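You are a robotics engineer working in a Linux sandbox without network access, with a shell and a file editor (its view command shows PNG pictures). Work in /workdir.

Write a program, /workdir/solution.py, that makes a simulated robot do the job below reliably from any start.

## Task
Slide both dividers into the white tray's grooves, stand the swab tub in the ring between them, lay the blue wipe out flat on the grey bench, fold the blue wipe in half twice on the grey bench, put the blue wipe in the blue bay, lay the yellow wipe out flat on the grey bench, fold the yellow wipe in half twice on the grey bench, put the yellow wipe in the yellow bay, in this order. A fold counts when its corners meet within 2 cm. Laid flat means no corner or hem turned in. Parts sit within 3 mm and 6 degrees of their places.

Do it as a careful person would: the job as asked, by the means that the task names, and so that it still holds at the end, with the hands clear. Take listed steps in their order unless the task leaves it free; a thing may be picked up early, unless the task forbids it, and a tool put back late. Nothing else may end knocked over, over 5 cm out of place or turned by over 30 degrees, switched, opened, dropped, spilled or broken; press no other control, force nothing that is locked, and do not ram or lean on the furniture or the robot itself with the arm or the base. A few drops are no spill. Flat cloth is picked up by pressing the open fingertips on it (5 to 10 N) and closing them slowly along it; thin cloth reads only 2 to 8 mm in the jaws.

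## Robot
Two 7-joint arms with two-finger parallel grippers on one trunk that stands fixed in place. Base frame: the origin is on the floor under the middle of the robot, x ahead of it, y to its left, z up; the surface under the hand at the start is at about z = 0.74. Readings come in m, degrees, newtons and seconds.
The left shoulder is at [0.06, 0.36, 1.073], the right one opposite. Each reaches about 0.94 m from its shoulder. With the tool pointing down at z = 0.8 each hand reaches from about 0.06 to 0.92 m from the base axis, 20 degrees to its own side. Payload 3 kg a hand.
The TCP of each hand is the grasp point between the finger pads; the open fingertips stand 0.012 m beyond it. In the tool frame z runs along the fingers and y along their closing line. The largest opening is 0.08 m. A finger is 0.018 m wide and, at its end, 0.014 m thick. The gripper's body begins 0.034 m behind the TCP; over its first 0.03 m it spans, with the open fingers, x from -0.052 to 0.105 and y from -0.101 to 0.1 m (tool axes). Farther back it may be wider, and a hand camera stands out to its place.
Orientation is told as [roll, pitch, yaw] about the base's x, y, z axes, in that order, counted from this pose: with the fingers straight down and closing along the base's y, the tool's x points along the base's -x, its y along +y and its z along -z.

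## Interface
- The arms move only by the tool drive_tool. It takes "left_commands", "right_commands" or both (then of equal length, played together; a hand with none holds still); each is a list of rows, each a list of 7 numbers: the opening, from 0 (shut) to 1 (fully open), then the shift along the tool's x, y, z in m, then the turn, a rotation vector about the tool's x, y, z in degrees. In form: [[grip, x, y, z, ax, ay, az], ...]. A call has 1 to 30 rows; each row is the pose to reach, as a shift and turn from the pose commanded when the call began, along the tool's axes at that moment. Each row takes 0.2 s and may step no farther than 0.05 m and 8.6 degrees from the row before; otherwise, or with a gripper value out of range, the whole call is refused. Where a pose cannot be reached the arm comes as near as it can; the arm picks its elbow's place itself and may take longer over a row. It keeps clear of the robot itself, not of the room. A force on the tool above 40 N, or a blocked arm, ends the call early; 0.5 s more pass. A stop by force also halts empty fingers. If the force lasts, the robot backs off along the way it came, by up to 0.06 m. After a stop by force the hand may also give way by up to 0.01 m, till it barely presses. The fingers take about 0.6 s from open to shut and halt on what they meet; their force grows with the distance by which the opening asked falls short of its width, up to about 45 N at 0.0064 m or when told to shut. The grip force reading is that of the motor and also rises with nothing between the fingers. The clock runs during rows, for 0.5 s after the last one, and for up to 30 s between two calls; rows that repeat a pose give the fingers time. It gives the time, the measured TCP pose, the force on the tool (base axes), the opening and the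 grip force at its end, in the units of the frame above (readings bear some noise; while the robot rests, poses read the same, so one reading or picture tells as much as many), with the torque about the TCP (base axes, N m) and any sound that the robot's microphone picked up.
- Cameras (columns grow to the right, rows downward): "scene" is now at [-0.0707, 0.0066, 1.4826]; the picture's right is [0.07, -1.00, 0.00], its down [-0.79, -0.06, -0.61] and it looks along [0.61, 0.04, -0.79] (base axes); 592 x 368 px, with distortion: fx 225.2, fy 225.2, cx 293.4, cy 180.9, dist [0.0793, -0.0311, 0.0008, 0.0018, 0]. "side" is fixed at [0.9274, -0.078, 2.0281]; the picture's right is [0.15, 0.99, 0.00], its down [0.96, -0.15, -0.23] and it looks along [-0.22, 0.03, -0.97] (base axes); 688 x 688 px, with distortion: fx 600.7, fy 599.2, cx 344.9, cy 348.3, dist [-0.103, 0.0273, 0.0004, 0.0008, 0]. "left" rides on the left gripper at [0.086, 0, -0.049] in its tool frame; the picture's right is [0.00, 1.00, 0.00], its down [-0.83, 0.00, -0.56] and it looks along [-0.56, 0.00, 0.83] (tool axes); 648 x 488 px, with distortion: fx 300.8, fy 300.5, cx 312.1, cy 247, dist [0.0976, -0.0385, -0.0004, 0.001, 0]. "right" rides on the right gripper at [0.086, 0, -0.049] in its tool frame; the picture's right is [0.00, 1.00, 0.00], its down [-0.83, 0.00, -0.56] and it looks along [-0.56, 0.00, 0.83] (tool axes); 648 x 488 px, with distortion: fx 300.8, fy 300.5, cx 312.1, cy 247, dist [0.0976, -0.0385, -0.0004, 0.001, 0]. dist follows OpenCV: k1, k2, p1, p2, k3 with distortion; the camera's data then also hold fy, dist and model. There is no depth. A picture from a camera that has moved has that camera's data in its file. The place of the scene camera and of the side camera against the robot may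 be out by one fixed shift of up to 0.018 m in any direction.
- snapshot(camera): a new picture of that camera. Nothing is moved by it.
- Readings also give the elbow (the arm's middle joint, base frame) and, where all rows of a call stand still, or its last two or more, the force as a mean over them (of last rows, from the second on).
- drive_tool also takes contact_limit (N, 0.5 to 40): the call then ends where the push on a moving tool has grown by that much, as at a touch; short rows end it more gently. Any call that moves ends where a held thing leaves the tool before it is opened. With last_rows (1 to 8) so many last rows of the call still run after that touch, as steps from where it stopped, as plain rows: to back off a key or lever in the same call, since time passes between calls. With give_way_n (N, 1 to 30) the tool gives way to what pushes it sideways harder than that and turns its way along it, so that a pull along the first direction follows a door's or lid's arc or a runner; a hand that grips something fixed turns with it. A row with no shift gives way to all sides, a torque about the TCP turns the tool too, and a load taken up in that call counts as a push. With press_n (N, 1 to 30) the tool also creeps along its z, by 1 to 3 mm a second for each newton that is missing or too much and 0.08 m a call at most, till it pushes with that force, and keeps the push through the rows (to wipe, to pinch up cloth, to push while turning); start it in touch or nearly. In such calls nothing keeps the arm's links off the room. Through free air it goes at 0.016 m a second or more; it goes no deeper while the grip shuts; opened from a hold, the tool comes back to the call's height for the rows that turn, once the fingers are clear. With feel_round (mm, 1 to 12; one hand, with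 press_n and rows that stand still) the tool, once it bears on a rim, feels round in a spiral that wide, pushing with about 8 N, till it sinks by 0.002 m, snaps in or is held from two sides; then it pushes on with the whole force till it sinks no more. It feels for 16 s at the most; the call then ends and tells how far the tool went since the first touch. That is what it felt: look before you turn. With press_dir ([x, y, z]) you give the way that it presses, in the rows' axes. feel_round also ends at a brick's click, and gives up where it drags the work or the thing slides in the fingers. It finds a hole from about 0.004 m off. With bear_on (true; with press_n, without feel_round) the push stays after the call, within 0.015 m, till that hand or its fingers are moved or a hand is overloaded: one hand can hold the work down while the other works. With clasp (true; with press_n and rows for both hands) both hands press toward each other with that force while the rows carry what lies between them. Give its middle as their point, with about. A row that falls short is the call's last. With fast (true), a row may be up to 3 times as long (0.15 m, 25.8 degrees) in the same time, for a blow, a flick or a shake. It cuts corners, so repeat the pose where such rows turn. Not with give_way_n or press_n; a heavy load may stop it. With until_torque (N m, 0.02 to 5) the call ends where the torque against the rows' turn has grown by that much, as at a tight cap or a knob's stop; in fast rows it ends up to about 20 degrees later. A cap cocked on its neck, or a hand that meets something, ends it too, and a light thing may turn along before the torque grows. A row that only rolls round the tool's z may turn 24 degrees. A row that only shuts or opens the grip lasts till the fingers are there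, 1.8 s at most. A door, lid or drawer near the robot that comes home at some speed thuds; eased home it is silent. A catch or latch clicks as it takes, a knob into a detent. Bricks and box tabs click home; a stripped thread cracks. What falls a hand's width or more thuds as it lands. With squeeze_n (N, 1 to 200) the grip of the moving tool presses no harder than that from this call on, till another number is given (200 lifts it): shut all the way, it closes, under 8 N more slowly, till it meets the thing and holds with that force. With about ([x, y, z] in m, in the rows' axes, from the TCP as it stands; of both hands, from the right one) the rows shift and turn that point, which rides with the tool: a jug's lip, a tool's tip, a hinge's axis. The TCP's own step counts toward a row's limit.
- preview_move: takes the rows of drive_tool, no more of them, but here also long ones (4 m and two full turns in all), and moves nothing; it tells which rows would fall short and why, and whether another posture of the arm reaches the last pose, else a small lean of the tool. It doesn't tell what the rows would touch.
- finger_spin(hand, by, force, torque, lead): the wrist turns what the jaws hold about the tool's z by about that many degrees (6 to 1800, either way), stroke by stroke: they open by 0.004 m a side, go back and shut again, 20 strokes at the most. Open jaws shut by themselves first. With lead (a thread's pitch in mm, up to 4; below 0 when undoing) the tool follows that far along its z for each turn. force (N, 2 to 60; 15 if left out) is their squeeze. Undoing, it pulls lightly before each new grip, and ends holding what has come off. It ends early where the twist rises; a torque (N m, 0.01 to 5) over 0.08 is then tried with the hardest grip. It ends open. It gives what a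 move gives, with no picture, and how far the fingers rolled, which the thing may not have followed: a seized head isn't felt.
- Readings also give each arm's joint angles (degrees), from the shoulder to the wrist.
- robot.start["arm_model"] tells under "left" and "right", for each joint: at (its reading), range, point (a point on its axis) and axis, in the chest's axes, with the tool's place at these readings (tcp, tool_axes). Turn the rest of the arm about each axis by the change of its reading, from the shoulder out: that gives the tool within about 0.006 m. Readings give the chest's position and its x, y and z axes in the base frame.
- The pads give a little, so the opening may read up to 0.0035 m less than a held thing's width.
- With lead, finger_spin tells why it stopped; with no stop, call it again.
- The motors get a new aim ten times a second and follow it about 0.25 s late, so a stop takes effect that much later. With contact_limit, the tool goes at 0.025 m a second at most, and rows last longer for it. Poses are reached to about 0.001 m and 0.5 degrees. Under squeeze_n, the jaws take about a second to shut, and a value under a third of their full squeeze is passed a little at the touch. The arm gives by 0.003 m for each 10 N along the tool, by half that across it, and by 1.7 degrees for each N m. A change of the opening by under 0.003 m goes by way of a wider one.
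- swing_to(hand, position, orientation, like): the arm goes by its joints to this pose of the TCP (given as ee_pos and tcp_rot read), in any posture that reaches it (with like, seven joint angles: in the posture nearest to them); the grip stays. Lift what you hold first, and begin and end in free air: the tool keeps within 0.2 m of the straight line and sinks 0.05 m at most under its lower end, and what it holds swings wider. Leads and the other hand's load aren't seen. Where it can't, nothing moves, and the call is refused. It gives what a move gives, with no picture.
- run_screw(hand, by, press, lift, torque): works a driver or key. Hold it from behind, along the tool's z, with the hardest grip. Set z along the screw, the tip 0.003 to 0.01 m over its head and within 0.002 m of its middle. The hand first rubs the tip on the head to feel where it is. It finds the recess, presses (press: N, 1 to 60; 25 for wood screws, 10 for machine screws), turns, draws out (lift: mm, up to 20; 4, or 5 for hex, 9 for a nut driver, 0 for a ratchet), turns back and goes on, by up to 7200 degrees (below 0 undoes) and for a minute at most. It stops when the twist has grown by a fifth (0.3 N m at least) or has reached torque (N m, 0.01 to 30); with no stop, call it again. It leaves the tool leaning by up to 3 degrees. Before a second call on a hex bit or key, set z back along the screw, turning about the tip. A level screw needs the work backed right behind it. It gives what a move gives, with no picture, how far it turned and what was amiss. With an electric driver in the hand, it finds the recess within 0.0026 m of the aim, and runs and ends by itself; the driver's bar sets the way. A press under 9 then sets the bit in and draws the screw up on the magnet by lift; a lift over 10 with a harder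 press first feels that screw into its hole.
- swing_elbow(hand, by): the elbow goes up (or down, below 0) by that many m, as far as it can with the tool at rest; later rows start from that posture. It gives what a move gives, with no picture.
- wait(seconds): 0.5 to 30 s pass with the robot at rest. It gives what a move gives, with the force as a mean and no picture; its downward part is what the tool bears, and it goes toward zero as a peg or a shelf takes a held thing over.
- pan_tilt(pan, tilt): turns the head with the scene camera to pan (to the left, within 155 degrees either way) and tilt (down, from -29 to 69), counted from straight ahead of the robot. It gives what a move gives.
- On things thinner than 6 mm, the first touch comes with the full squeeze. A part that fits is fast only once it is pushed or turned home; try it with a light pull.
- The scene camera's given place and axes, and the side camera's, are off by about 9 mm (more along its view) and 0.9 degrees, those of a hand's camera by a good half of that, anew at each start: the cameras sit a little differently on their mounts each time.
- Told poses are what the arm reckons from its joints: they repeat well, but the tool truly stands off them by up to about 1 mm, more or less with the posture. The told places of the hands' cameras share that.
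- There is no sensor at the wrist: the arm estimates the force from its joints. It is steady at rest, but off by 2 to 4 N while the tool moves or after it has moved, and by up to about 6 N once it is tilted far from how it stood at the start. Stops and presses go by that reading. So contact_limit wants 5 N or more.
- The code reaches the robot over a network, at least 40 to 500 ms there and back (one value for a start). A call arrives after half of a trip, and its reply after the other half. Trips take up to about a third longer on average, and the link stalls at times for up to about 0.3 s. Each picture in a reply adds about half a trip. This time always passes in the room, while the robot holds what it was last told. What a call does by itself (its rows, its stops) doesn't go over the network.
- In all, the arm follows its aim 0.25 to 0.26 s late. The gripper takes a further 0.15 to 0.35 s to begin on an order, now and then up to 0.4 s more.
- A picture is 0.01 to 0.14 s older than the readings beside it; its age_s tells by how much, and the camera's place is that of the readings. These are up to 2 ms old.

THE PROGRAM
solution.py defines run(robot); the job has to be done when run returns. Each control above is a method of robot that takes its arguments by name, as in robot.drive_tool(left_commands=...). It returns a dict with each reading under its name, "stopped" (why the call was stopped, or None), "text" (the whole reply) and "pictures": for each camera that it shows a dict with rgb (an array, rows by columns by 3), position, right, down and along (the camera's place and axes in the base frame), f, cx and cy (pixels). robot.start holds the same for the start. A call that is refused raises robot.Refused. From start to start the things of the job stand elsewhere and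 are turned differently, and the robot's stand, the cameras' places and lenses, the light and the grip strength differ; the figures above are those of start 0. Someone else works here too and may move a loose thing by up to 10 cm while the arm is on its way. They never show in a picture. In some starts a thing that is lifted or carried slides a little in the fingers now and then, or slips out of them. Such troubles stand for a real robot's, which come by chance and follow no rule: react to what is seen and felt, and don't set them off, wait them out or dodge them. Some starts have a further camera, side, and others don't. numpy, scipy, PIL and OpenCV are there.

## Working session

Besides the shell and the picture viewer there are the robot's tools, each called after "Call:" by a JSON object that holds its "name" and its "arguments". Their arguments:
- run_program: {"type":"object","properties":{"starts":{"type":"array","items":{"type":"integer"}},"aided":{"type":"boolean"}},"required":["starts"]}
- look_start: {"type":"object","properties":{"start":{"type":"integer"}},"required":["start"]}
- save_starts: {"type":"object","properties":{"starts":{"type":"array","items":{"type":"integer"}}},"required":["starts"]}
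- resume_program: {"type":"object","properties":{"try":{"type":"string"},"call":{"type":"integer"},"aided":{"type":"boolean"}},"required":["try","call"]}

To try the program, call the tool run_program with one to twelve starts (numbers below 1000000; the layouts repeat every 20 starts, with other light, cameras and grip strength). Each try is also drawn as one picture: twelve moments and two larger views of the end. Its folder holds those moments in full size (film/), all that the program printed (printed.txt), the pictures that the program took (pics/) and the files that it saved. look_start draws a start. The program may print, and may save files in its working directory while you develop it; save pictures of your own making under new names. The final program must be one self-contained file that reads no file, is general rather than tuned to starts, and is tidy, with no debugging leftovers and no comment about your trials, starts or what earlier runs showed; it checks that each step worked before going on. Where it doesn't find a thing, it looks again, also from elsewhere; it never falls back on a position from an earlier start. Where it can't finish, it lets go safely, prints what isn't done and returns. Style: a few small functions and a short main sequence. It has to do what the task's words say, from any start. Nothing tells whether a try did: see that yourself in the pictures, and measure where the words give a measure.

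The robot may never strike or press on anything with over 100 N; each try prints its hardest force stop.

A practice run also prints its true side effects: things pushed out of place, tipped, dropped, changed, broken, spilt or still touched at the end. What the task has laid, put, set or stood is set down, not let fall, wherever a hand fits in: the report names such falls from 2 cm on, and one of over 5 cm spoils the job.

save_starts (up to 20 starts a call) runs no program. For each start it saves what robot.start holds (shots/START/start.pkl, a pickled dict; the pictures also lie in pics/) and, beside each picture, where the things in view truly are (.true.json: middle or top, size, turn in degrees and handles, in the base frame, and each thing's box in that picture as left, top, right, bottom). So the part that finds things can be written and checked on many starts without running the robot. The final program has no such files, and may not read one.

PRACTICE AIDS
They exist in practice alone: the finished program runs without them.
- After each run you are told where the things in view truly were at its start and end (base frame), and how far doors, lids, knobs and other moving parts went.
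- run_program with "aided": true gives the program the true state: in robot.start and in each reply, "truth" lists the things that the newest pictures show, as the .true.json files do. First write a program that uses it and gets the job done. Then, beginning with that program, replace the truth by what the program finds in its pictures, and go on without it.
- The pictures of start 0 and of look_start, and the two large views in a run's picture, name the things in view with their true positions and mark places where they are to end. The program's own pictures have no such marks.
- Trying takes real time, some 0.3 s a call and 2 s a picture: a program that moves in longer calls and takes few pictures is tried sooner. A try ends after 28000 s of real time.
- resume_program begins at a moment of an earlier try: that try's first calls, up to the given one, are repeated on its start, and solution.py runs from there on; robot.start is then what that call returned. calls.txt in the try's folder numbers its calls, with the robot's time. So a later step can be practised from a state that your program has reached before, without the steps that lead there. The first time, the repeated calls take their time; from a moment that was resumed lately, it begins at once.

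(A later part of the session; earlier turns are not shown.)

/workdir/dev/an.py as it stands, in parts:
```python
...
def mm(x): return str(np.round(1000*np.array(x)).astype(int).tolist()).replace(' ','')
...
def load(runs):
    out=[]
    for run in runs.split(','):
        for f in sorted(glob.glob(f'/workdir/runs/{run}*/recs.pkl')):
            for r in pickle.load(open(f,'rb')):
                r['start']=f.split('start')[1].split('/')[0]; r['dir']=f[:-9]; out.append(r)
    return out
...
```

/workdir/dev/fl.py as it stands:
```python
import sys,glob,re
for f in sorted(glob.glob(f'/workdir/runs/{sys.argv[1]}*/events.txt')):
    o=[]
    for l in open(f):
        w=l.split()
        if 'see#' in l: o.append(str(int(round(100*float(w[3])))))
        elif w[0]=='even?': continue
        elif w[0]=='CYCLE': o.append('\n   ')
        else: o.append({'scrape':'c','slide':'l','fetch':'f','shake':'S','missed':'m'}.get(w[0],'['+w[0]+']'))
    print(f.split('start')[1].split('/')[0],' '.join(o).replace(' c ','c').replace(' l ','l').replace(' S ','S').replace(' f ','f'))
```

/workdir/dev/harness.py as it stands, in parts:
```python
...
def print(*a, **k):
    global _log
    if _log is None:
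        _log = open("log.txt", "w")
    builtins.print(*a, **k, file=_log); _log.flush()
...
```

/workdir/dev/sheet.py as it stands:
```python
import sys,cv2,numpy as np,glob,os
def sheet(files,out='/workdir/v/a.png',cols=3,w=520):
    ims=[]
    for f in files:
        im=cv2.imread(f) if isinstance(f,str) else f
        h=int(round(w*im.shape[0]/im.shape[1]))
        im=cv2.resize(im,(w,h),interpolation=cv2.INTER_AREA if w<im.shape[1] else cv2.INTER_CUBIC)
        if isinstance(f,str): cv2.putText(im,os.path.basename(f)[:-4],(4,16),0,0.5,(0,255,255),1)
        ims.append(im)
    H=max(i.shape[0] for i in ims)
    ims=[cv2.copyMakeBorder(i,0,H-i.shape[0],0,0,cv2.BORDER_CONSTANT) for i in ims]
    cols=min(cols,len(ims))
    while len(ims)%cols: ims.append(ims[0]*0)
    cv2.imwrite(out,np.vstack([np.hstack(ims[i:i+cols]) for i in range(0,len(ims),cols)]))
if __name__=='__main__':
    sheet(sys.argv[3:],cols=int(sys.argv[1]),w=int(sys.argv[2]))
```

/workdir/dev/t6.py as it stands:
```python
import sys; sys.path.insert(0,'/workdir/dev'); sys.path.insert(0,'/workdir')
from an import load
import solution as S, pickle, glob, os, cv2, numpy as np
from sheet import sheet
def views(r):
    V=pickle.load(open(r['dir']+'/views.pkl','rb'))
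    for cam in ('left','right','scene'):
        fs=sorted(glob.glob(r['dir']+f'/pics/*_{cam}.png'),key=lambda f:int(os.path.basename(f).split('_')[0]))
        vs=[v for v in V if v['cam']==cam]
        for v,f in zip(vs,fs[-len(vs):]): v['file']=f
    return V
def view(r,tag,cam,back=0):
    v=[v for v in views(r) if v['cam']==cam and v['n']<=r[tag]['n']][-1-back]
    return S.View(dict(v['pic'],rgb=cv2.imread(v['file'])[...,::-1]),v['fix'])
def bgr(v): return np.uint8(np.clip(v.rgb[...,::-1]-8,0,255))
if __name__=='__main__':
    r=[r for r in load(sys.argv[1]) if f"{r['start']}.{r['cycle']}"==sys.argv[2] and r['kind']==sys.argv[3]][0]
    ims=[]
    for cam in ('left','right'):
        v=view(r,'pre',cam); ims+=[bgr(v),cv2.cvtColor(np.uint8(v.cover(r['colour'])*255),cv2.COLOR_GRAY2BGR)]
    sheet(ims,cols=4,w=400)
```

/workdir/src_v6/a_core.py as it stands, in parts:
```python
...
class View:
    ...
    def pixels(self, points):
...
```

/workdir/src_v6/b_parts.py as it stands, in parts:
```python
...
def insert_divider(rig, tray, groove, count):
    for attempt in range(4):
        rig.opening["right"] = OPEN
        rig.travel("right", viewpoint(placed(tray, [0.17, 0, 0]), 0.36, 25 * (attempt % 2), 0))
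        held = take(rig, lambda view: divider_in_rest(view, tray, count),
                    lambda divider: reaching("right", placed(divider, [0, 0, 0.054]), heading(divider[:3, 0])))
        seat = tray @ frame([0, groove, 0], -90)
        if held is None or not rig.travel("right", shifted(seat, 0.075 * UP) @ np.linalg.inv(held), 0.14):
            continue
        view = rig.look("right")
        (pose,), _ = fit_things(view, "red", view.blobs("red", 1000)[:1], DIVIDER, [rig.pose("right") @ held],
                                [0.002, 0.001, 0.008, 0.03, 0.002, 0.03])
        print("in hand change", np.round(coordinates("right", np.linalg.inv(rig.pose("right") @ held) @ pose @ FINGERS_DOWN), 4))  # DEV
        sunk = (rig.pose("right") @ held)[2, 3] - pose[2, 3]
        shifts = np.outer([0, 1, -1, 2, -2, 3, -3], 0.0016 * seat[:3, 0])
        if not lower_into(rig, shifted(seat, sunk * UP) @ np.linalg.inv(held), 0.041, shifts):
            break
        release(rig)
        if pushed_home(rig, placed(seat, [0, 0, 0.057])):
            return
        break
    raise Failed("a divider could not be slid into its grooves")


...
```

Call:
{"name": "run_program", "arguments": {"starts": [129,140,119,135,124,101,102,103,106,111,117,118], "aided": true}}

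```text
start 129: the program ran to its end; ended at 668 s after 363 calls; force stops 0; side effects: none; picture: runs/048_start129/film.png
truly, at the start (base frame, m): red divider middle [0.812, -0.229, 0.774], turned -108.0 degrees; red divider middle [0.854, -0.242, 0.774], turned -108.0 degrees; swab tub middle [0.752, -0.049, 0.785], turned 128.0 degrees; blue wipe middle [0.724, 0.392, 0.759], its own corners [[0.656, 0.408, 0.741], [0.681, 0.324, 0.741], [0.761, 0.298, 0.741], [0.77, 0.486, 0.745]], 33% lying open; grey bench top [0.62, 0.052, 0.74], turned -90.0 degrees; blue bay top [0.64, -0.187, 0.744], turned 180.0 degrees; yellow wipe middle [0.74, 0.113, 0.754], its own corners [[0.76, 0.07, 0.744], [0.802, 0.183, 0.76], [0.705, 0.212, 0.741], [0.695, 0.004, 0.747]], 38% lying open; yellow bay top [0.64, -0.409, 0.744], turned 180.0 degrees; white tray middle [0.64, -0.298, 0.762], turned 180.0 degrees; black slotted rest middle [0.833, -0.235, 0.75], turned -108.0 degrees
truly, at the end (base frame, m): red divider middle [0.812, -0.229, 0.774], turned -108.0 degrees; red divider middle [0.854, -0.242, 0.774], turned -108.0 degrees; swab tub middle [0.752, -0.049, 0.785], turned 128.0 degrees; blue wipe middle [0.402, 0.128, 0.751], its own corners [[0.503, 0.081, 0.766], [0.395, 0.02, 0.741], [0.268, 0.096, 0.763], [0.415, 0.112, 0.756]], 38% lying open; grey bench top [0.62, 0.052, 0.74], turned -90.0 degrees; blue bay top [0.64, -0.187, 0.744], turned 180.0 degrees; yellow wipe middle [0.74, 0.113, 0.754], its own corners [[0.76, 0.07, 0.744], [0.802, 0.183, 0.76], [0.705, 0.212, 0.741], [0.695, 0.004, 0.747]], 38% lying open; yellow bay top [0.64, -0.409, 0.744], turned 180.0 degrees; white tray middle [0.64, -0.298, 0.762], turned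 180.0 degrees; black slotted rest middle [0.833, -0.235, 0.75], turned -108.0 degrees
real 1363 elbows [0.3928, -0.3702]

start 140: the program ran to its end; ended at 675 s after 354 calls; force stops 0; side effects: none; picture: runs/048_start140/film.png
truly, at the start (base frame, m): red divider middle [0.792, -0.352, 0.774], turned -83.0 degrees; red divider middle [0.836, -0.346, 0.774], turned -83.0 degrees; swab tub middle [0.794, -0.056, 0.785], turned -125.0 degrees; blue wipe middle [0.674, 0.419, 0.758], its own corners [[0.61, 0.477, 0.741], [0.615, 0.39, 0.741], [0.664, 0.314, 0.741], [0.759, 0.481, 0.745]], 32% lying open; grey bench top [0.62, 0.052, 0.74], turned -90.0 degrees; blue bay top [0.64, -0.187, 0.744], turned 180.0 degrees; yellow wipe middle [0.702, 0.123, 0.755], its own corners [[0.743, 0.062, 0.741], [0.78, 0.173, 0.764], [0.65, 0.233, 0.741], [0.632, 0.016, 0.745]], 43% lying open; yellow bay top [0.64, -0.409, 0.744], turned 180.0 degrees; white tray middle [0.64, -0.298, 0.762], turned 180.0 degrees; black slotted rest middle [0.814, -0.349, 0.75], turned -83.0 degrees
truly, at the end (base frame, m): red divider middle [0.792, -0.352, 0.774], turned -83.0 degrees; red divider middle [0.836, -0.346, 0.774], turned -83.0 degrees; swab tub middle [0.794, -0.056, 0.785], turned -125.0 degrees; blue wipe middle [0.384, 0.133, 0.759], its own corners [[0.399, 0.111, 0.763], [0.424, 0.218, 0.742], [0.416, 0.05, 0.743], [0.433, 0.177, 0.749]], 19% lying open; grey bench top [0.62, 0.052, 0.74], turned -90.0 degrees; blue bay top [0.64, -0.187, 0.744], turned 180.0 degrees; yellow wipe middle [0.702, 0.123, 0.755], its own corners [[0.743, 0.062, 0.741], [0.78, 0.173, 0.764], [0.65, 0.233, 0.741], [0.632, 0.016, 0.745]], 43% lying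 open; yellow bay top [0.64, -0.409, 0.744], turned 180.0 degrees; white tray middle [0.64, -0.298, 0.762], turned 180.0 degrees; black slotted rest middle [0.814, -0.349, 0.75], turned -83.0 degrees
real 1358 elbows [0.3909, -0.377]

start 119: the program ran to its end; ended at 730 s after 380 calls; force stops 0; side effects: none; picture: runs/048_start119/film.png
truly, at the start (base frame, m): red divider middle [0.856, -0.302, 0.774], turned -94.0 degrees; red divider middle [0.9, -0.304, 0.774], turned -94.0 degrees; swab tub middle [0.778, -0.076, 0.785], turned 59.0 degrees; blue wipe middle [0.726, 0.387, 0.759], its own corners [[0.653, 0.433, 0.741], [0.658, 0.363, 0.742], [0.727, 0.284, 0.741], [0.804, 0.454, 0.745]], 32% lying open; grey bench top [0.62, 0.052, 0.74], turned -90.0 degrees; blue bay top [0.64, -0.187, 0.744], turned 180.0 degrees; yellow wipe middle [0.739, 0.124, 0.756], its own corners [[0.76, 0.081, 0.742], [0.793, 0.202, 0.741], [0.725, 0.229, 0.741], [0.666, 0.033, 0.743]], 37% lying open; yellow bay top [0.64, -0.409, 0.744], turned 180.0 degrees; white tray middle [0.64, -0.298, 0.762], turned 180.0 degrees
truly, at the end (base frame, m): red divider middle [0.856, -0.302, 0.774], turned -94.0 degrees; red divider middle [0.9, -0.304, 0.774], turned -94.0 degrees; swab tub middle [0.778, -0.076, 0.785], turned 59.0 degrees; blue wipe middle [0.446, 0.128, 0.757], its own corners [[0.42, 0.135, 0.749], [0.403, 0.135, 0.741], [0.516, 0.073, 0.741], [0.392, 0.104, 0.765]], 23% lying open; grey bench top [0.62, 0.052, 0.74], turned -90.0 degrees; blue bay top [0.64, -0.187, 0.744], turned 180.0 degrees; yellow wipe middle [0.739, 0.124, 0.756], its own corners [[0.76, 0.081, 0.742], [0.793, 0.202, 0.741], [0.725, 0.229, 0.741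], [0.666, 0.033, 0.743]], 37% lying open; yellow bay top [0.64, -0.409, 0.744], turned 180.0 degrees; white tray middle [0.64, -0.298, 0.762], turned 180.0 degrees; black slotted rest middle [0.878, -0.303, 0.75], turned -94.0 degrees
real 1409 elbows [0.4419, -0.3772]

start 135: the program ran to its end; ended at 674 s after 362 calls; force stops 0; side effects: none; picture: runs/048_start135/film.png
truly, at the start (base frame, m): red divider middle [0.836, -0.243, 0.774], turned -87.0 degrees; red divider middle [0.88, -0.24, 0.774], turned -87.0 degrees; swab tub middle [0.742, -0.016, 0.785], turned -27.0 degrees; blue wipe middle [0.704, 0.385, 0.758], its own corners [[0.626, 0.411, 0.741], [0.629, 0.341, 0.741], [0.719, 0.281, 0.748], [0.771, 0.466, 0.745]], 34% lying open; grey bench top [0.62, 0.052, 0.74], turned -90.0 degrees; blue bay top [0.64, -0.187, 0.744], turned 180.0 degrees; yellow wipe middle [0.727, 0.099, 0.754], its own corners [[0.78, 0.037, 0.744], [0.81, 0.172, 0.762], [0.651, 0.188, 0.741], [0.68, -0.018, 0.749]], 47% lying open; yellow bay top [0.64, -0.409, 0.744], turned 180.0 degrees; white tray middle [0.64, -0.298, 0.762], turned 180.0 degrees
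truly, at the end (base frame, m): red divider middle [0.836, -0.243, 0.774], turned -87.0 degrees; red divider middle [0.88, -0.24, 0.774], turned -87.0 degrees; swab tub middle [0.742, -0.016, 0.785], turned -27.0 degrees; blue wipe middle [0.394, 0.096, 0.752], its own corners [[0.327, 0.127, 0.766], [0.331, 0.072, 0.748], [0.36, 0.022, 0.764], [0.39, 0.137, 0.75]], 29% lying open; grey bench top [0.62, 0.052, 0.74], turned -90.0 degrees; blue bay top [0.64, -0.187, 0.744], turned 180.0 degrees; yellow wipe middle [0.727, 0.099, 0.754], its own corners [[0.78, 0.037, 0.744], [0.81, 0.172, 0.762], [0.651, 0.188, 0.741], [0.68, -0.018, 0.749]], 47% lying open; yellow bay top [0.64, -0.409, 0.744], turned 180.0 degrees; white tray middle [0.64, -0.298, 0.762], turned 180.0 degrees; black slotted rest middle [0.858, -0.242, 0.75], turned -87.0 degrees
real 1351 elbows [0.48, -0.3713]

start 124: the program ran to its end; ended at 687 s after 343 calls; force stops 0; side effects: none; picture: runs/048_start124/film.png
truly, at the start (base frame, m): red divider middle [0.839, -0.273, 0.774], turned -86.0 degrees; red divider middle [0.883, -0.27, 0.774], turned -86.0 degrees; swab tub middle [0.773, -0.015, 0.785], turned -66.0 degrees; blue wipe middle [0.641, 0.398, 0.76], its own corners [[0.567, 0.417, 0.742], [0.586, 0.33, 0.741], [0.659, 0.294, 0.741], [0.713, 0.483, 0.745]], 36% lying open; grey bench top [0.62, 0.052, 0.74], turned -90.0 degrees; blue bay top [0.64, -0.187, 0.744], turned 180.0 degrees; yellow wipe middle [0.701, 0.117, 0.753], its own corners [[0.721, 0.088, 0.747], [0.755, 0.193, 0.742], [0.653, 0.213, 0.741], [0.648, -0.001, 0.743]], 42% lying open; yellow bay top [0.64, -0.409, 0.744], turned 180.0 degrees; white tray middle [0.64,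 -0.298, 0.762], turned 180.0 degrees; black slotted rest middle [0.861, -0.272, 0.75], turned -86.0 degrees
truly, at the end (base frame, m): red divider middle [0.839, -0.273, 0.774], turned -86.0 degrees; red divider middle [0.883, -0.27, 0.774], turned -86.0 degrees; swab tub middle [0.773, -0.015, 0.785], turned -66.0 degrees; blue wipe middle [0.436, 0.127, 0.752], its own corners [[0.459, 0.028, 0.748], [0.473, 0.12, 0.741], [0.331, 0.168, 0.78], [0.445, 0.116, 0.741]], 26% lying open; grey bench top [0.62, 0.052, 0.74], turned -90.0 degrees; blue bay top [0.64, -0.187, 0.744], turned 180.0 degrees; yellow wipe middle [0.701, 0.117, 0.753], its own corners [[0.721, 0.088, 0.747], [0.755, 0.193, 0.742], [0.653, 0.213, 0.741], [0.648, -0.001, 0.743]], 42% lying open; yellow bay top [0.64, -0.409, 0.744], turned 180.0 degrees; white tray middle [0.64, -0.298, 0.762], turned 180.0 degrees; black slotted rest middle [0.861, -0.272, 0.75], turned -86.0 degrees
real 1373 elbows [0.3841, -0.3751]

start 101: the program ran to its end; ended at 710 s after 361 calls; force stops 0; side effects: none; picture: runs/048_start101/film.png
truly, at the start (base frame, m): red divider middle [0.843, -0.231, 0.774], turned -113.0 degrees; red divider middle [0.883, -0.248, 0.774], turned -113.0 degrees; swab tub middle [0.779, -0.055, 0.785], turned -73.0 degrees; blue wipe middle [0.677, 0.401, 0.758], its own corners [[0.597, 0.415, 0.741], [0.633, 0.354, 0.741], [0.696, 0.306, 0.741], [0.733, 0.494, 0.746]], 33% lying open; grey bench top [0.62, 0.052, 0.74], turned -90.0 degrees; blue bay top [0.64, -0.187, 0.744], turned 180.0 degrees; yellow wipe middle [0.753, 0.086, 0.755], its own corners [[0.783, 0.037, 0.743], [0.818, 0.166, 0.741], [0.717, 0.175, 0.741], [0.715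, -0.03, 0.746]], 39% lying open; yellow bay top [0.64, -0.409, 0.744], turned 180.0 degrees; white tray middle [0.64, -0.298, 0.762], turned 180.0 degrees; black slotted rest middle [0.863, -0.239, 0.75], turned -113.0 degrees
truly, at the end (base frame, m): red divider middle [0.843, -0.231, 0.774], turned -113.0 degrees; red divider middle [0.883, -0.248, 0.774], turned -113.0 degrees; swab tub middle [0.779, -0.055, 0.785], turned -73.0 degrees; blue wipe middle [0.42, 0.076, 0.754], its own corners [[0.413, 0.082, 0.743], [0.43, -0.033, 0.77], [0.42, 0.06, 0.741], [0.451, 0.192, 0.741]], 43% lying open; grey bench top [0.62, 0.052, 0.74], turned -90.0 degrees; blue bay top [0.64, -0.187, 0.744], turned 180.0 degrees; yellow wipe middle [0.753, 0.086, 0.755], its own corners [[0.783, 0.037, 0.743], [0.818, 0.166, 0.741], [0.717, 0.175, 0.741], [0.715, -0.03, 0.746]], 39% lying open; yellow bay top [0.64, -0.409, 0.744], turned 180.0 degrees; white tray middle [0.64, -0.298, 0.762], turned 180.0 degrees; black slotted rest middle [0.863, -0.239, 0.75], turned -113.0 degrees
real 1363 elbows [0.424, -0.3872]

start 102: the program ran to its end; ended at 728 s after 350 calls; force stops 0; side effects: none; picture: runs/048_start102/film.png
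truly, at the start (base frame, m): red divider middle [0.787, -0.265, 0.774], turned -75.0 degrees; red divider middle [0.83, -0.254, 0.774], turned -75.0 degrees; swab tub middle [0.857, -0.039, 0.785], turned -138.0 degrees; blue wipe middle [0.616, 0.391, 0.757], its own corners [[0.575, 0.424, 0.741], [0.547, 0.365, 0.759], [0.615, 0.264, 0.741], [0.724, 0.431, 0.746]], 37% lying open; grey bench top [0.62, 0.052, 0.74], turned -90.0 degrees; blue bay top [0.64, -0.187, 0.744], turned 180.0 degrees; yellow wipe middle [0.771, 0.077, 0.754], its own corners [[0.806, 0.043, 0.742], [0.837, 0.151, 0.751], [0.709, 0.172, 0.741], [0.714, -0.045, 0.744]], 46% lying open; yellow bay top [0.64, -0.409, 0.744], turned 180.0 degrees; white tray middle [0.64, -0.298, 0.762], turned 180.0 degrees; black slotted rest middle [0.809, -0.259, 0.75], turned -75.0 degrees
truly, at the end (base frame, m): red divider middle [0.787, -0.265, 0.774], turned -75.0 degrees; red divider middle [0.83, -0.254, 0.774], turned -75.0 degrees; swab tub middle [0.857, -0.039, 0.785], turned -138.0 degrees; blue wipe middle [0.394, 0.06, 0.752], its own corners [[0.433, 0.134, 0.741], [0.362, -0.033, 0.746], [0.377, -0.028, 0.76], [0.374, 0.062, 0.741]], 34% lying open; grey bench top [0.62, 0.052, 0.74], turned -90.0 degrees; blue bay top [0.64, -0.187, 0.744], turned 180.0 degrees; yellow wipe middle [0.771, 0.077, 0.754], its own corners [[0.806, 0.043, 0.742], [0.837, 0.151, 0.751], [0.709, 0.172, 0.741], [0.714, -0.045, 0.744]], 46% lying open; yellow bay top [0.64, -0.409, 0.744], turned 180.0 degrees; white tray middle [0.64, -0.298, 0.762], turned 180.0 degrees; black slotted rest middle [0.809, -0.259, 0.75], turned -75.0 degrees
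real 1386 elbows [0.5039, -0.3791]

start 103: the program ran to its end; ended at 718 s after 335 calls; force stops 0; side effects: none; picture: runs/048_start103/film.png
truly, at the start (base frame, m): red divider middle [0.795, -0.312, 0.774], turned -96.0 degrees; red divider middle [0.838, -0.316, 0.774], turned -96.0 degrees; swab tub middle [0.788, -0.166, 0.785], turned 70.0 degrees; blue wipe middle [0.693, 0.393, 0.76], its own corners [[0.632, 0.452, 0.741], [0.615, 0.366, 0.741], [0.679, 0.309, 0.741], [0.775, 0.453, 0.745]], 32% lying open; grey bench top [0.62, 0.052, 0.74], turned -90.0 degrees; blue bay top [0.64, -0.187, 0.744], turned 180.0 degrees; yellow wipe middle [0.723, 0.1, 0.756], its own corners [[0.755, 0.063, 0.741], [0.803, 0.145, 0.779], [0.685, 0.211, 0.741], [0.63, 0.009, 0.743]], 42% lying open; yellow bay top [0.64, -0.409, 0.744], turned 180.0 degrees; white tray middle [0.64, -0.298, 0.762], turned 180.0 degrees; black slotted rest middle [0.816, -0.314, 0.75], turned -96.0 degrees
truly, at the end (base frame, m): red divider middle [0.795, -0.312, 0.774], turned -96.0 degrees; red divider middle [0.838, -0.316, 0.774], turned -96.0 degrees; swab tub middle [0.788, -0.166, 0.785], turned 70.0 degrees; blue wipe middle [0.438, 0.07, 0.752], its own corners [[0.432, 0.105, 0.78], [0.366, 0.054, 0.758], [0.475, -0.057, 0.741], [0.414, 0.075, 0.746]], 33% lying open; grey bench top [0.62, 0.052, 0.74], turned -90.0 degrees; blue bay top [0.64, -0.187, 0.744], turned 180.0 degrees; yellow wipe middle [0.723, 0.1, 0.756], its own corners [[0.755, 0.063, 0.741], [0.803, 0.145, 0.779], [0.685, 0.211, 0.741], [0.63, 0.009, 0.743]], 42% lying open; yellow bay top [0.64, -0.409, 0.744], turned 180.0 degrees; white tray middle [0.64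, -0.298, 0.762], turned 180.0 degrees; black slotted rest middle [0.816, -0.314, 0.75], turned -96.0 degrees
real 1371 elbows [0.513, -0.3732]

start 106: the program ran to its end; ended at 643 s after 339 calls; force stops 1, the hardest at 40 N; side effects: none; picture: runs/048_start106/film.png
truly, at the start (base frame, m): red divider middle [0.793, -0.316, 0.774], turned -111.0 degrees; red divider middle [0.834, -0.333, 0.774], turned -111.0 degrees; swab tub middle [0.868, -0.104, 0.785], turned -23.0 degrees; blue wipe middle [0.686, 0.41, 0.756], its own corners [[0.636, 0.464, 0.741], [0.609, 0.399, 0.741], [0.679, 0.289, 0.742], [0.781, 0.454, 0.745]], 35% lying open; grey bench top [0.62, 0.052, 0.74], turned -90.0 degrees; blue bay top [0.64, -0.187, 0.744], turned 180.0 degrees; yellow wipe middle [0.79, 0.093, 0.756], its own corners [[0.83, 0.067, 0.741], [0.836, 0.187, 0.741], [0.764, 0.175, 0.745], [0.741, -0.019, 0.745]], 37% lying open; yellow bay top [0.64, -0.409, 0.744], turned 180.0 degrees; white tray middle [0.64, -0.298, 0.762], turned 180.0 degrees; black slotted rest middle [0.813, -0.325, 0.75], turned -111.0 degrees
truly, at the end (base frame, m): red divider middle [0.793, -0.316, 0.774], turned -111.0 degrees; red divider middle [0.834, -0.333, 0.774], turned -111.0 degrees; swab tub middle [0.868, -0.104, 0.785], turned -23.0 degrees; blue wipe middle [0.379, 0.112, 0.753], its own corners [[0.34, 0.045, 0.743], [0.354, 0.113, 0.748], [0.468, 0.118, 0.741], [0.379, -0.001, 0.741]], 35% lying open; grey bench top [0.62, 0.052, 0.74], turned -90.0 degrees; blue bay top [0.64, -0.187, 0.744], turned 180.0 degrees; yellow wipe middle [0.79, 0.093, 0.756], its own corners [[0.83, 0.067, 0.741], [0.836, 0.187, 0.741], [0.764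, 0.175, 0.745], [0.741, -0.019, 0.745]], 37% lying open; yellow bay top [0.64, -0.409, 0.744], turned 180.0 degrees; white tray middle [0.64, -0.298, 0.762], turned 180.0 degrees; black slotted rest middle [0.813, -0.325, 0.75], turned -111.0 degrees
real 1357 elbows [0.4772, -0.3711]

start 111: the program ran to its end; ended at 682 s after 339 calls; force stops 0; side effects: none; picture: runs/048_start111/film.png
truly, at the start (base frame, m): red divider middle [0.777, -0.239, 0.774], turned -99.0 degrees; red divider middle [0.82, -0.246, 0.774], turned -99.0 degrees; swab tub middle [0.68, -0.018, 0.785], turned -155.0 degrees; blue wipe middle [0.658, 0.434, 0.758], its own corners [[0.607, 0.449, 0.741], [0.624, 0.37, 0.752], [0.66, 0.337, 0.741], [0.749, 0.492, 0.748]], 31% lying open; grey bench top [0.62, 0.052, 0.74], turned -90.0 degrees; blue bay top [0.64, -0.187, 0.744], turned 180.0 degrees; yellow wipe middle [0.818, 0.145, 0.757], its own corners [[0.858, 0.11, 0.741], [0.862, 0.23, 0.762], [0.766, 0.224, 0.743], [0.803, 0.032, 0.747]], 34% lying open; yellow bay top [0.64, -0.409, 0.744], turned 180.0 degrees; white tray middle [0.64, -0.298, 0.762], turned 180.0 degrees; black slotted rest middle [0.799, -0.243, 0.75], turned -99.0 degrees
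truly, at the end (base frame, m): red divider middle [0.777, -0.239, 0.774], turned -99.0 degrees; red divider middle [0.82, -0.246, 0.774], turned -99.0 degrees; swab tub middle [0.68, -0.018, 0.785], turned -155.0 degrees; blue wipe middle [0.368, 0.079, 0.756], its own corners [[0.401, 0.011, 0.741], [0.326, -0.005, 0.741], [0.416, 0.049, 0.747], [0.409, 0.135, 0.752]], 26% lying open; grey bench top [0.62, 0.052, 0.74], turned -90.0 degrees; blue bay top [0.64, -0.187, 0.744], turned 180.0 degrees; yellow wipe middle [0.818, 0.145, 0.757], its own corners [[0.858, 0.11, 0.741], [0.862, 0.23, 0.762], [0.766, 0.224, 0.743], [0.803, 0.032, 0.747]], 34% lying open; yellow bay top [0.64, -0.409, 0.744], turned 180.0 degrees; white tray middle [0.64, -0.298, 0.762], turned 180.0 degrees; black slotted rest middle [0.799, -0.243, 0.75], turned -99.0 degrees
real 1342 elbows [0.431, -0.3762]

start 117: the program ran to its end; ended at 686 s after 349 calls; force stops 0; side effects: none; picture: runs/048_start117/film.png
truly, at the start (base frame, m): red divider middle [0.856, -0.325, 0.774], turned -53.0 degrees; red divider middle [0.891, -0.299, 0.774], turned -53.0 degrees; swab tub middle [0.793, -0.125, 0.785], turned 86.0 degrees; blue wipe middle [0.652, 0.39, 0.758], its own corners [[0.584, 0.457, 0.741], [0.569, 0.367, 0.741], [0.661, 0.302, 0.743], [0.733, 0.456, 0.745]], 33% lying open; grey bench top [0.62, 0.052, 0.74], turned -90.0 degrees; blue bay top [0.64, -0.187, 0.744], turned 180.0 degrees; yellow wipe middle [0.72, 0.12, 0.757], its own corners [[0.754, 0.069, 0.743], [0.795, 0.185, 0.758], [0.707, 0.203, 0.741], [0.666, 0.018, 0.744]], 37% lying open; yellow bay top [0.64, -0.409, 0.744], turned 180.0 degrees; white tray middle [0.64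, -0.298, 0.762], turned 180.0 degrees
truly, at the end (base frame, m): red divider middle [0.856, -0.325, 0.774], turned -53.0 degrees; red divider middle [0.891, -0.299, 0.774], turned -53.0 degrees; swab tub middle [0.793, -0.125, 0.785], turned 86.0 degrees; blue wipe middle [0.402, 0.116, 0.749], its own corners [[0.459, 0.098, 0.758], [0.49, 0.052, 0.745], [0.331, 0.009, 0.752], [0.404, 0.162, 0.746]], 34% lying open; grey bench top [0.62, 0.052, 0.74], turned -90.0 degrees; blue bay top [0.64, -0.187, 0.744], turned 180.0 degrees; yellow wipe middle [0.72, 0.119, 0.756], its own corners [[0.755, 0.068, 0.743], [0.795, 0.185, 0.758], [0.708, 0.203, 0.741], [0.66, 0.012, 0.744]], 38% lying open; yellow bay top [0.64, -0.409, 0.744], turned 180.0 degrees; white tray middle [0.64, -0.298, 0.762], turned 180.0 degrees; black slotted rest middle [0.873, -0.312, 0.75], turned -53.0 degrees
real 1352 elbows [0.43, -0.3953]

start 118: the program ran to its end; ended at 700 s after 348 calls; force stops 0; side effects: none; picture: runs/048_start118/film.png
truly, at the start (base frame, m): red divider middle [0.795, -0.219, 0.774], turned -106.0 degrees; red divider middle [0.838, -0.232, 0.774], turned -106.0 degrees; swab tub middle [0.768, -0.033, 0.785], turned 166.0 degrees; blue wipe middle [0.593, 0.392, 0.759], its own corners [[0.52, 0.401, 0.741], [0.545, 0.333, 0.741], [0.597, 0.306, 0.741], [0.656, 0.477, 0.746]], 32% lying open; grey bench top [0.62, 0.052, 0.74], turned -90.0 degrees; blue bay top [0.64, -0.187, 0.744], turned 180.0 degrees; yellow wipe middle [0.724, 0.104, 0.756], its own corners [[0.761, 0.054, 0.742], [0.811, 0.145, 0.77], [0.66, 0.213, 0.741], [0.656, 0.001, 0.744]], 41% lying open; yellow bay top [0.64, -0.409, 0.744], turned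 180.0 degrees; white tray middle [0.64, -0.298, 0.762], turned 180.0 degrees; black slotted rest middle [0.816, -0.225, 0.75], turned -106.0 degrees
truly, at the end (base frame, m): red divider middle [0.795, -0.219, 0.774], turned -106.0 degrees; red divider middle [0.838, -0.232, 0.774], turned -106.0 degrees; swab tub middle [0.768, -0.033, 0.785], turned 166.0 degrees; blue wipe middle [0.361, -0.03, 0.752], its own corners [[0.328, 0.111, 0.741], [0.399, -0.045, 0.749], [0.489, -0.089, 0.754], [0.391, -0.074, 0.754]], 30% lying open; grey bench top [0.62, 0.052, 0.74], turned -90.0 degrees; blue bay top [0.64, -0.187, 0.744], turned 180.0 degrees; yellow wipe middle [0.724, 0.104, 0.756], its own corners [[0.761, 0.054, 0.742], [0.811, 0.145, 0.77], [0.66, 0.213, 0.741], [0.656, 0.001, 0.744]], 41% lying open; yellow bay top [0.64, -0.409, 0.744], turned 180.0 degrees; white tray middle [0.64, -0.298, 0.762], turned 180.0 degrees; black slotted rest middle [0.816, -0.225, 0.75], turned -106.0 degrees
real 1351 elbows [0.4319, -0.382]
```

```bash
cd /workdir; sed -i "s/'missed':'m'}/'missed':'m','corner':'K','mid':'M','two':'T'}/; s/.replace(' f ','f')/.replace(' f ','f').replace(' K ','K').replace(' M ','M').replace(' T ','T')/" dev/fl.py; python3 dev/fl.py 048 | cut -c1-330; cat dev/an.py | head -20
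```

```text
101 
    33f53M43T78c99 
    36K30K35T52T63c94 
    41M44K45M34K36K36M34K33K33K33 M
102 
    37f46T57c70c98 
    35M28M55T70c95 
    37K55K44K32K35 mK36K33K28K37M58c77c86 
    34 K
103 
    32f67T57c59M50M32K50M52K37K35K38M33K33K29K33K26K36 mT37K47K54 M
106 
    36f38K47T52M51K27K33K31 mK32M27M27K27K27K26K23K28K29K37K31K34 K
111 
    31f46T58c72c94 
    31 mK31K39K45K28K26K29K29M49K29 mT29 mK29K30K42K30K28 K
117 
    33f41M48M59c65c82c99 
    45T83c96 
    40K34K20M22f23K24K39T28T27K48M37K42K35 M
118 
    32f40M43K50K46T65c76c80T66c91 
    28M38M34M26M34K32K44 mT43K34K31K36 T
119 
    32f43f45M50T80c83T87 
    33M43M33K53M32M29K35M22K28K36K34K47M31K41K31M26 K
124 
    35f52T66c82c98 
    46T75c95 
    42K34K27K29K29K35K35K31K26 mK26K27K28M29K33 M
129 
    33f35M29K27K42T71c94 
    43K35K41K33K32K24K25K27K21K16K22K27K44K54K41 M
135 
    34f41f41K38K31K37K27K32K31T39K44K34K28K49K62c67M47K40K34K32K33K32 K
140 
    31f43T38 mM38K47M41K48M40M45T69c94 
    37K41K32K34K31K18K48K40K26K20 K
import pickle,sys,glob,numpy as np
from itertools import combinations
def mm(x): return str(np.round(1000*np.array(x)).astype(int).tolist()).replace(' ','')
def way(a): return np.array([np.cos(np.radians(a)),np.sin(np.radians(a)),0])
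def worst(C): return max(np.linalg.norm(C[i]-C[j]) for i,j in combinations(range(4),2))
def load(runs):
    out=[]
    for run in runs.split(','):
        for f in sorted(glob.glob(f'/workdir/runs/{run}*/recs.pkl')):
            for r in pickle.load(open(f,'rb')):
                r['start']=f.split('start')[1].split('/')[0]; r['dir']=f[:-9]; out.append(r)
    return out
def axes(s):
    q=s['quad']; q=np.roll(q,-np.linalg.norm(q-np.median(s['C'],0),axis=1).argmin(),0)
    if 'back' in s: return np.array([s['back'],np.cross(s['back'],[0,0,1]),[0,0,1]]),q
    e=q[2]-q[3]; e/=np.linalg.norm(e); return np.array([np.cross(e,[0,0,1]),e,[0,0,1]]),q
def rel(r,tag,A=None):
    s=r[tag]; C=s['C'][r['order']]
    if A is None: A=axes(s)[0] if 'quad' in s else np.eye(3)
    return (C-C[3])[:3]@A.T
```

```bash
cd /workdir/dev && cat > hem3.py <<'EOF'
from t6 import *
from an import mm
def top(vw):
    g=np.indices((300,300))*0.00125
    P=np.dstack([0.6-g[0],0.21-g[1],np.full((300,300),0.745)])
    im=cv2.remap(bgr(vw),np.float32(vw.pixels(P)),None,cv2.INTER_CUBIC)
    return np.uint8(np.clip(im*(190/np.percentile(im,97)),0,255))
px=lambda p:(int((0.21-p[1])/0.00125),int((0.6-p[0])/0.00125))
if __name__=='__main__':
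  ims=[]
  for r in load(sys.argv[1]):
    if r['kind']=='hang' and 'post' in r and eval(sys.argv[2],dict(r['par'],a=r['pre']['share'],b=r['post']['share'],st=r['start'])):
        for tag in ('pre','post'):
            im=top(view(r,tag,'left'))
            for c in r[tag].get('C',[]): cv2.circle(im,px(c),3,(255,255,255),-1)
            if tag=='pre': cv2.line(im,px(r[tag]['hem'][0]),px(r[tag]['hem'][1]),(0,0,255),2)
            cv2.putText(im,f"{r['start']} {r[tag]['share']:.2f} "+(mm(r['held']['widths']) if 'held' in r and tag=='post' else ''),(4,18),0,0.65,(255,255,255),2); ims.append(im)
  sheet(ims[:60],cols=10,w=196)
EOF
python3 hem3.py 048 "how=='two'"
```

```text
(no output)
```

View /workdir/v/a.png

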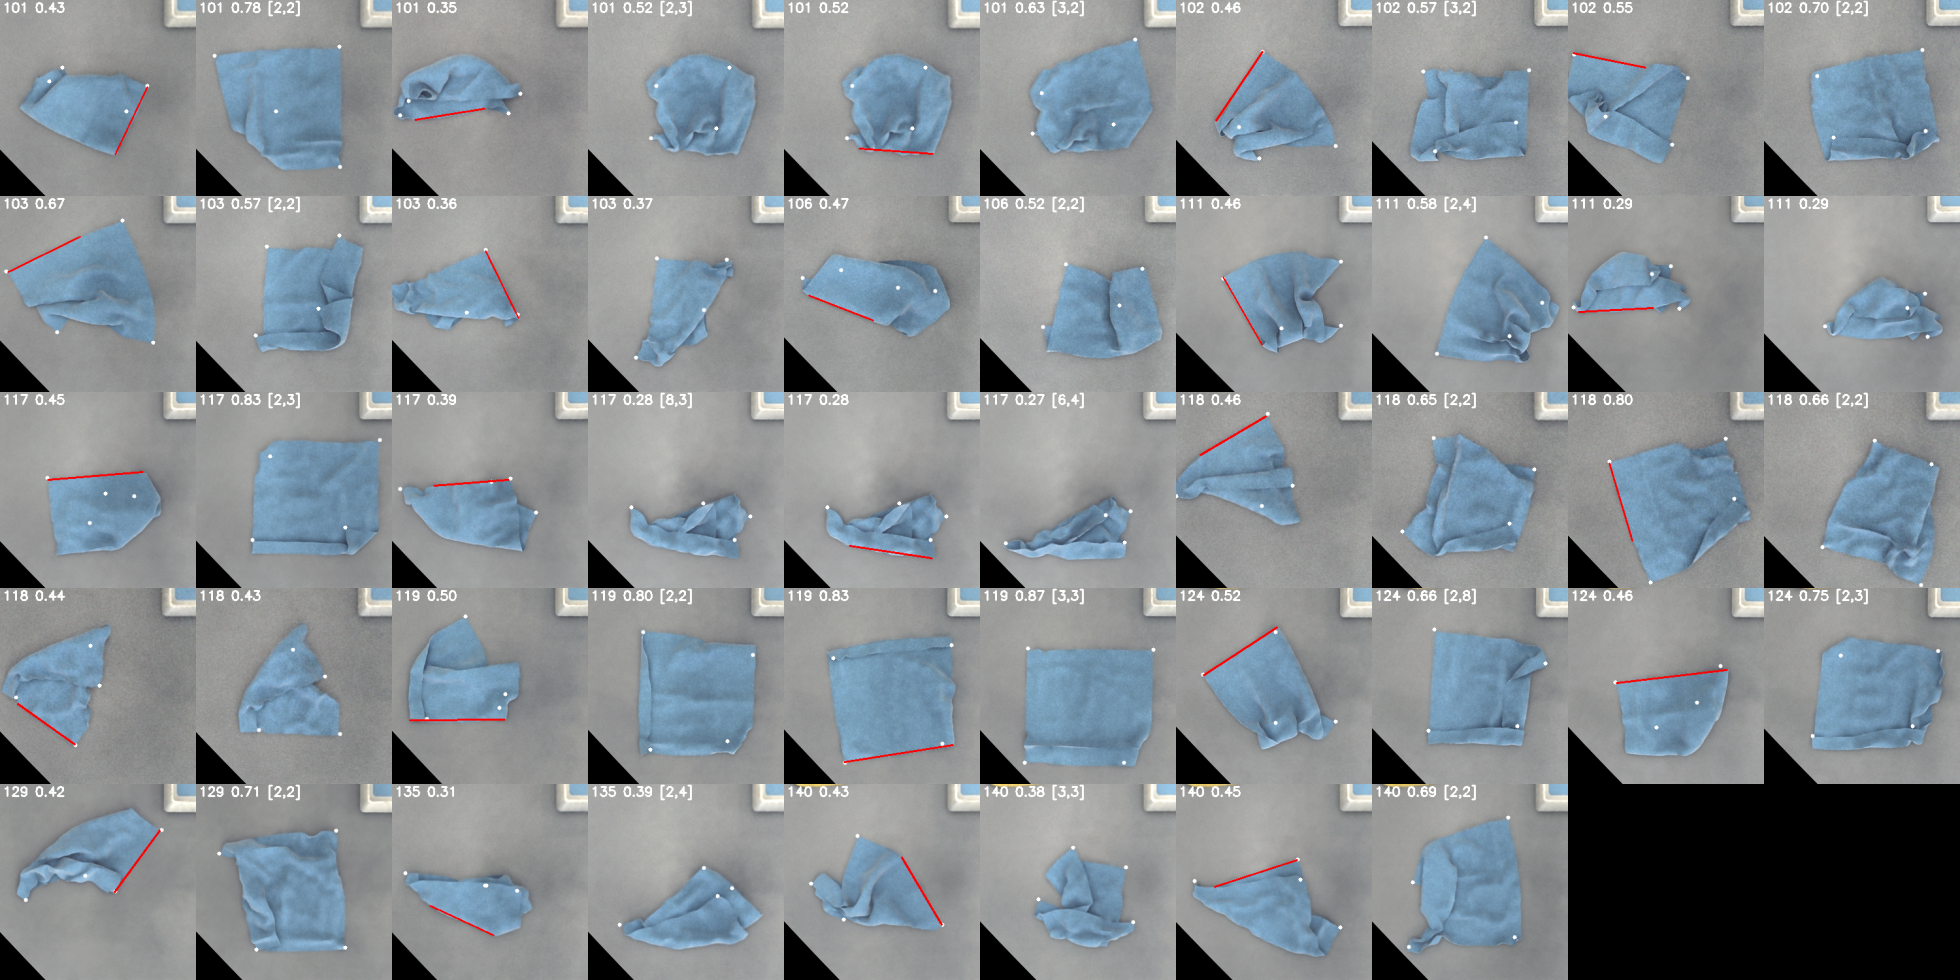

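```bash
cd /workdir && cat runs/0[3-4]*/log.txt | grep -o '!! .*' | sed 's/!! /\n/g' | sed 's/[-0-9.]\+/N/g' | cut -c1-110 | sort | uniq -c | sort -rn | head -24; grep -l "pushed home" runs/*/log.txt | wc -l; grep -h "in hand change" runs/*/log.txt | awk '{print}' | sed 's/in hand change//' | python3 -c "
import sys,numpy as np
A=np.array([[float(x) for x in l.strip(' []\n').split()] for l in sys.stdin]); print(len(A)); print(np.round(np.percentile(A,[0,5,50,95,100],axis=0),4))"; grep -H "RIGID" runs/*/log.txt | head
```

```text
   1389 
    365 the right forearm leant on something, up to N N
    299 stopped in row N (right hand): the force on the tool changed by as much as was asked; the commanded pose now l
    220 right hand out of reach, approached as far as the arm can: row N (row N: joint N, N at its end (N is at the sh
    181 right hand out of reach, approached as far as the arm can: row N (row N: the arm would meet the other arm; sho
    102 the right forearm leant on something, up to N N  
     84 stopped in row N (right hand): the force on the tool passed its limit at N N (the readings are from after the 
     83 left hand out of reach, approached as far as the arm can: row N (row N: the arm would meet the other arm; shor
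     64 stopped in row N (right hand): the arm was blocked; the commanded pose is now the measured one
     44 right hand out of reach, approached as far as the arm can: row N
     36 stopped in row N (left hand): the held thing left the tool; the commanded pose is now the measured one
     35 stopped in row N (right hand): the arm was blocked (forearm on something outside); the commanded pose is now t
     15 stopped in row N (right hand): the held thing left the tool; the commanded pose is now the measured one
      5 stopped in row N (left hand): the force on the tool passed its limit at N N (the readings are from after the s
      5 left hand out of reach, approached as far as the arm can: row N (row N: the arm is stretched; short by N m and
      3 stopped in row N (right hand): the arm was blocked (hand on the other arm); the commanded pose is now the meas
      3 stopped in row N (left hand): the arm was blocked (hand on the other arm); the commanded pose is now the measu
      3 right hand out of reach, approached as far as the arm can: row N (row N: the arm would meet the robot's body; 
      2 the left forearm leant on something, up to N N  
      1 the right wrist leant on something, up to N N
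      1 stopped in row N (left hand): the arm was blocked (forearm on the other arm); the commanded pose is now the me
      1 right hand out of reach, approached as far as the arm can: row N (row N: joint N, N, N at its end (N is at the
      1 right hand out of reach, approached as far as the arm can: row N (row N: joint N at its end (N is at the shoul
49
129
[[-1.5000e-03 -3.3000e-03 -1.2000e-02 -3.1620e-01 -8.2710e-01 -3.2730e-01]
 [-1.3000e-03 -1.9000e-03 -6.9000e-03  4.1400e-02 -2.2300e-02  6.8300e-02]
 [ 0.0000e+00 -5.0000e-04 -1.0000e-03  4.4090e-01  5.0770e-01  3.4030e-01]
 [ 1.8000e-03  9.0000e-04  4.0000e-04  7.3880e-01  1.4707e+00  6.3290e-01]
 [ 2.9000e-03  1.9000e-03  3.4000e-03  1.1584e+00  3.6217e+00  1.3854e+00]]
```

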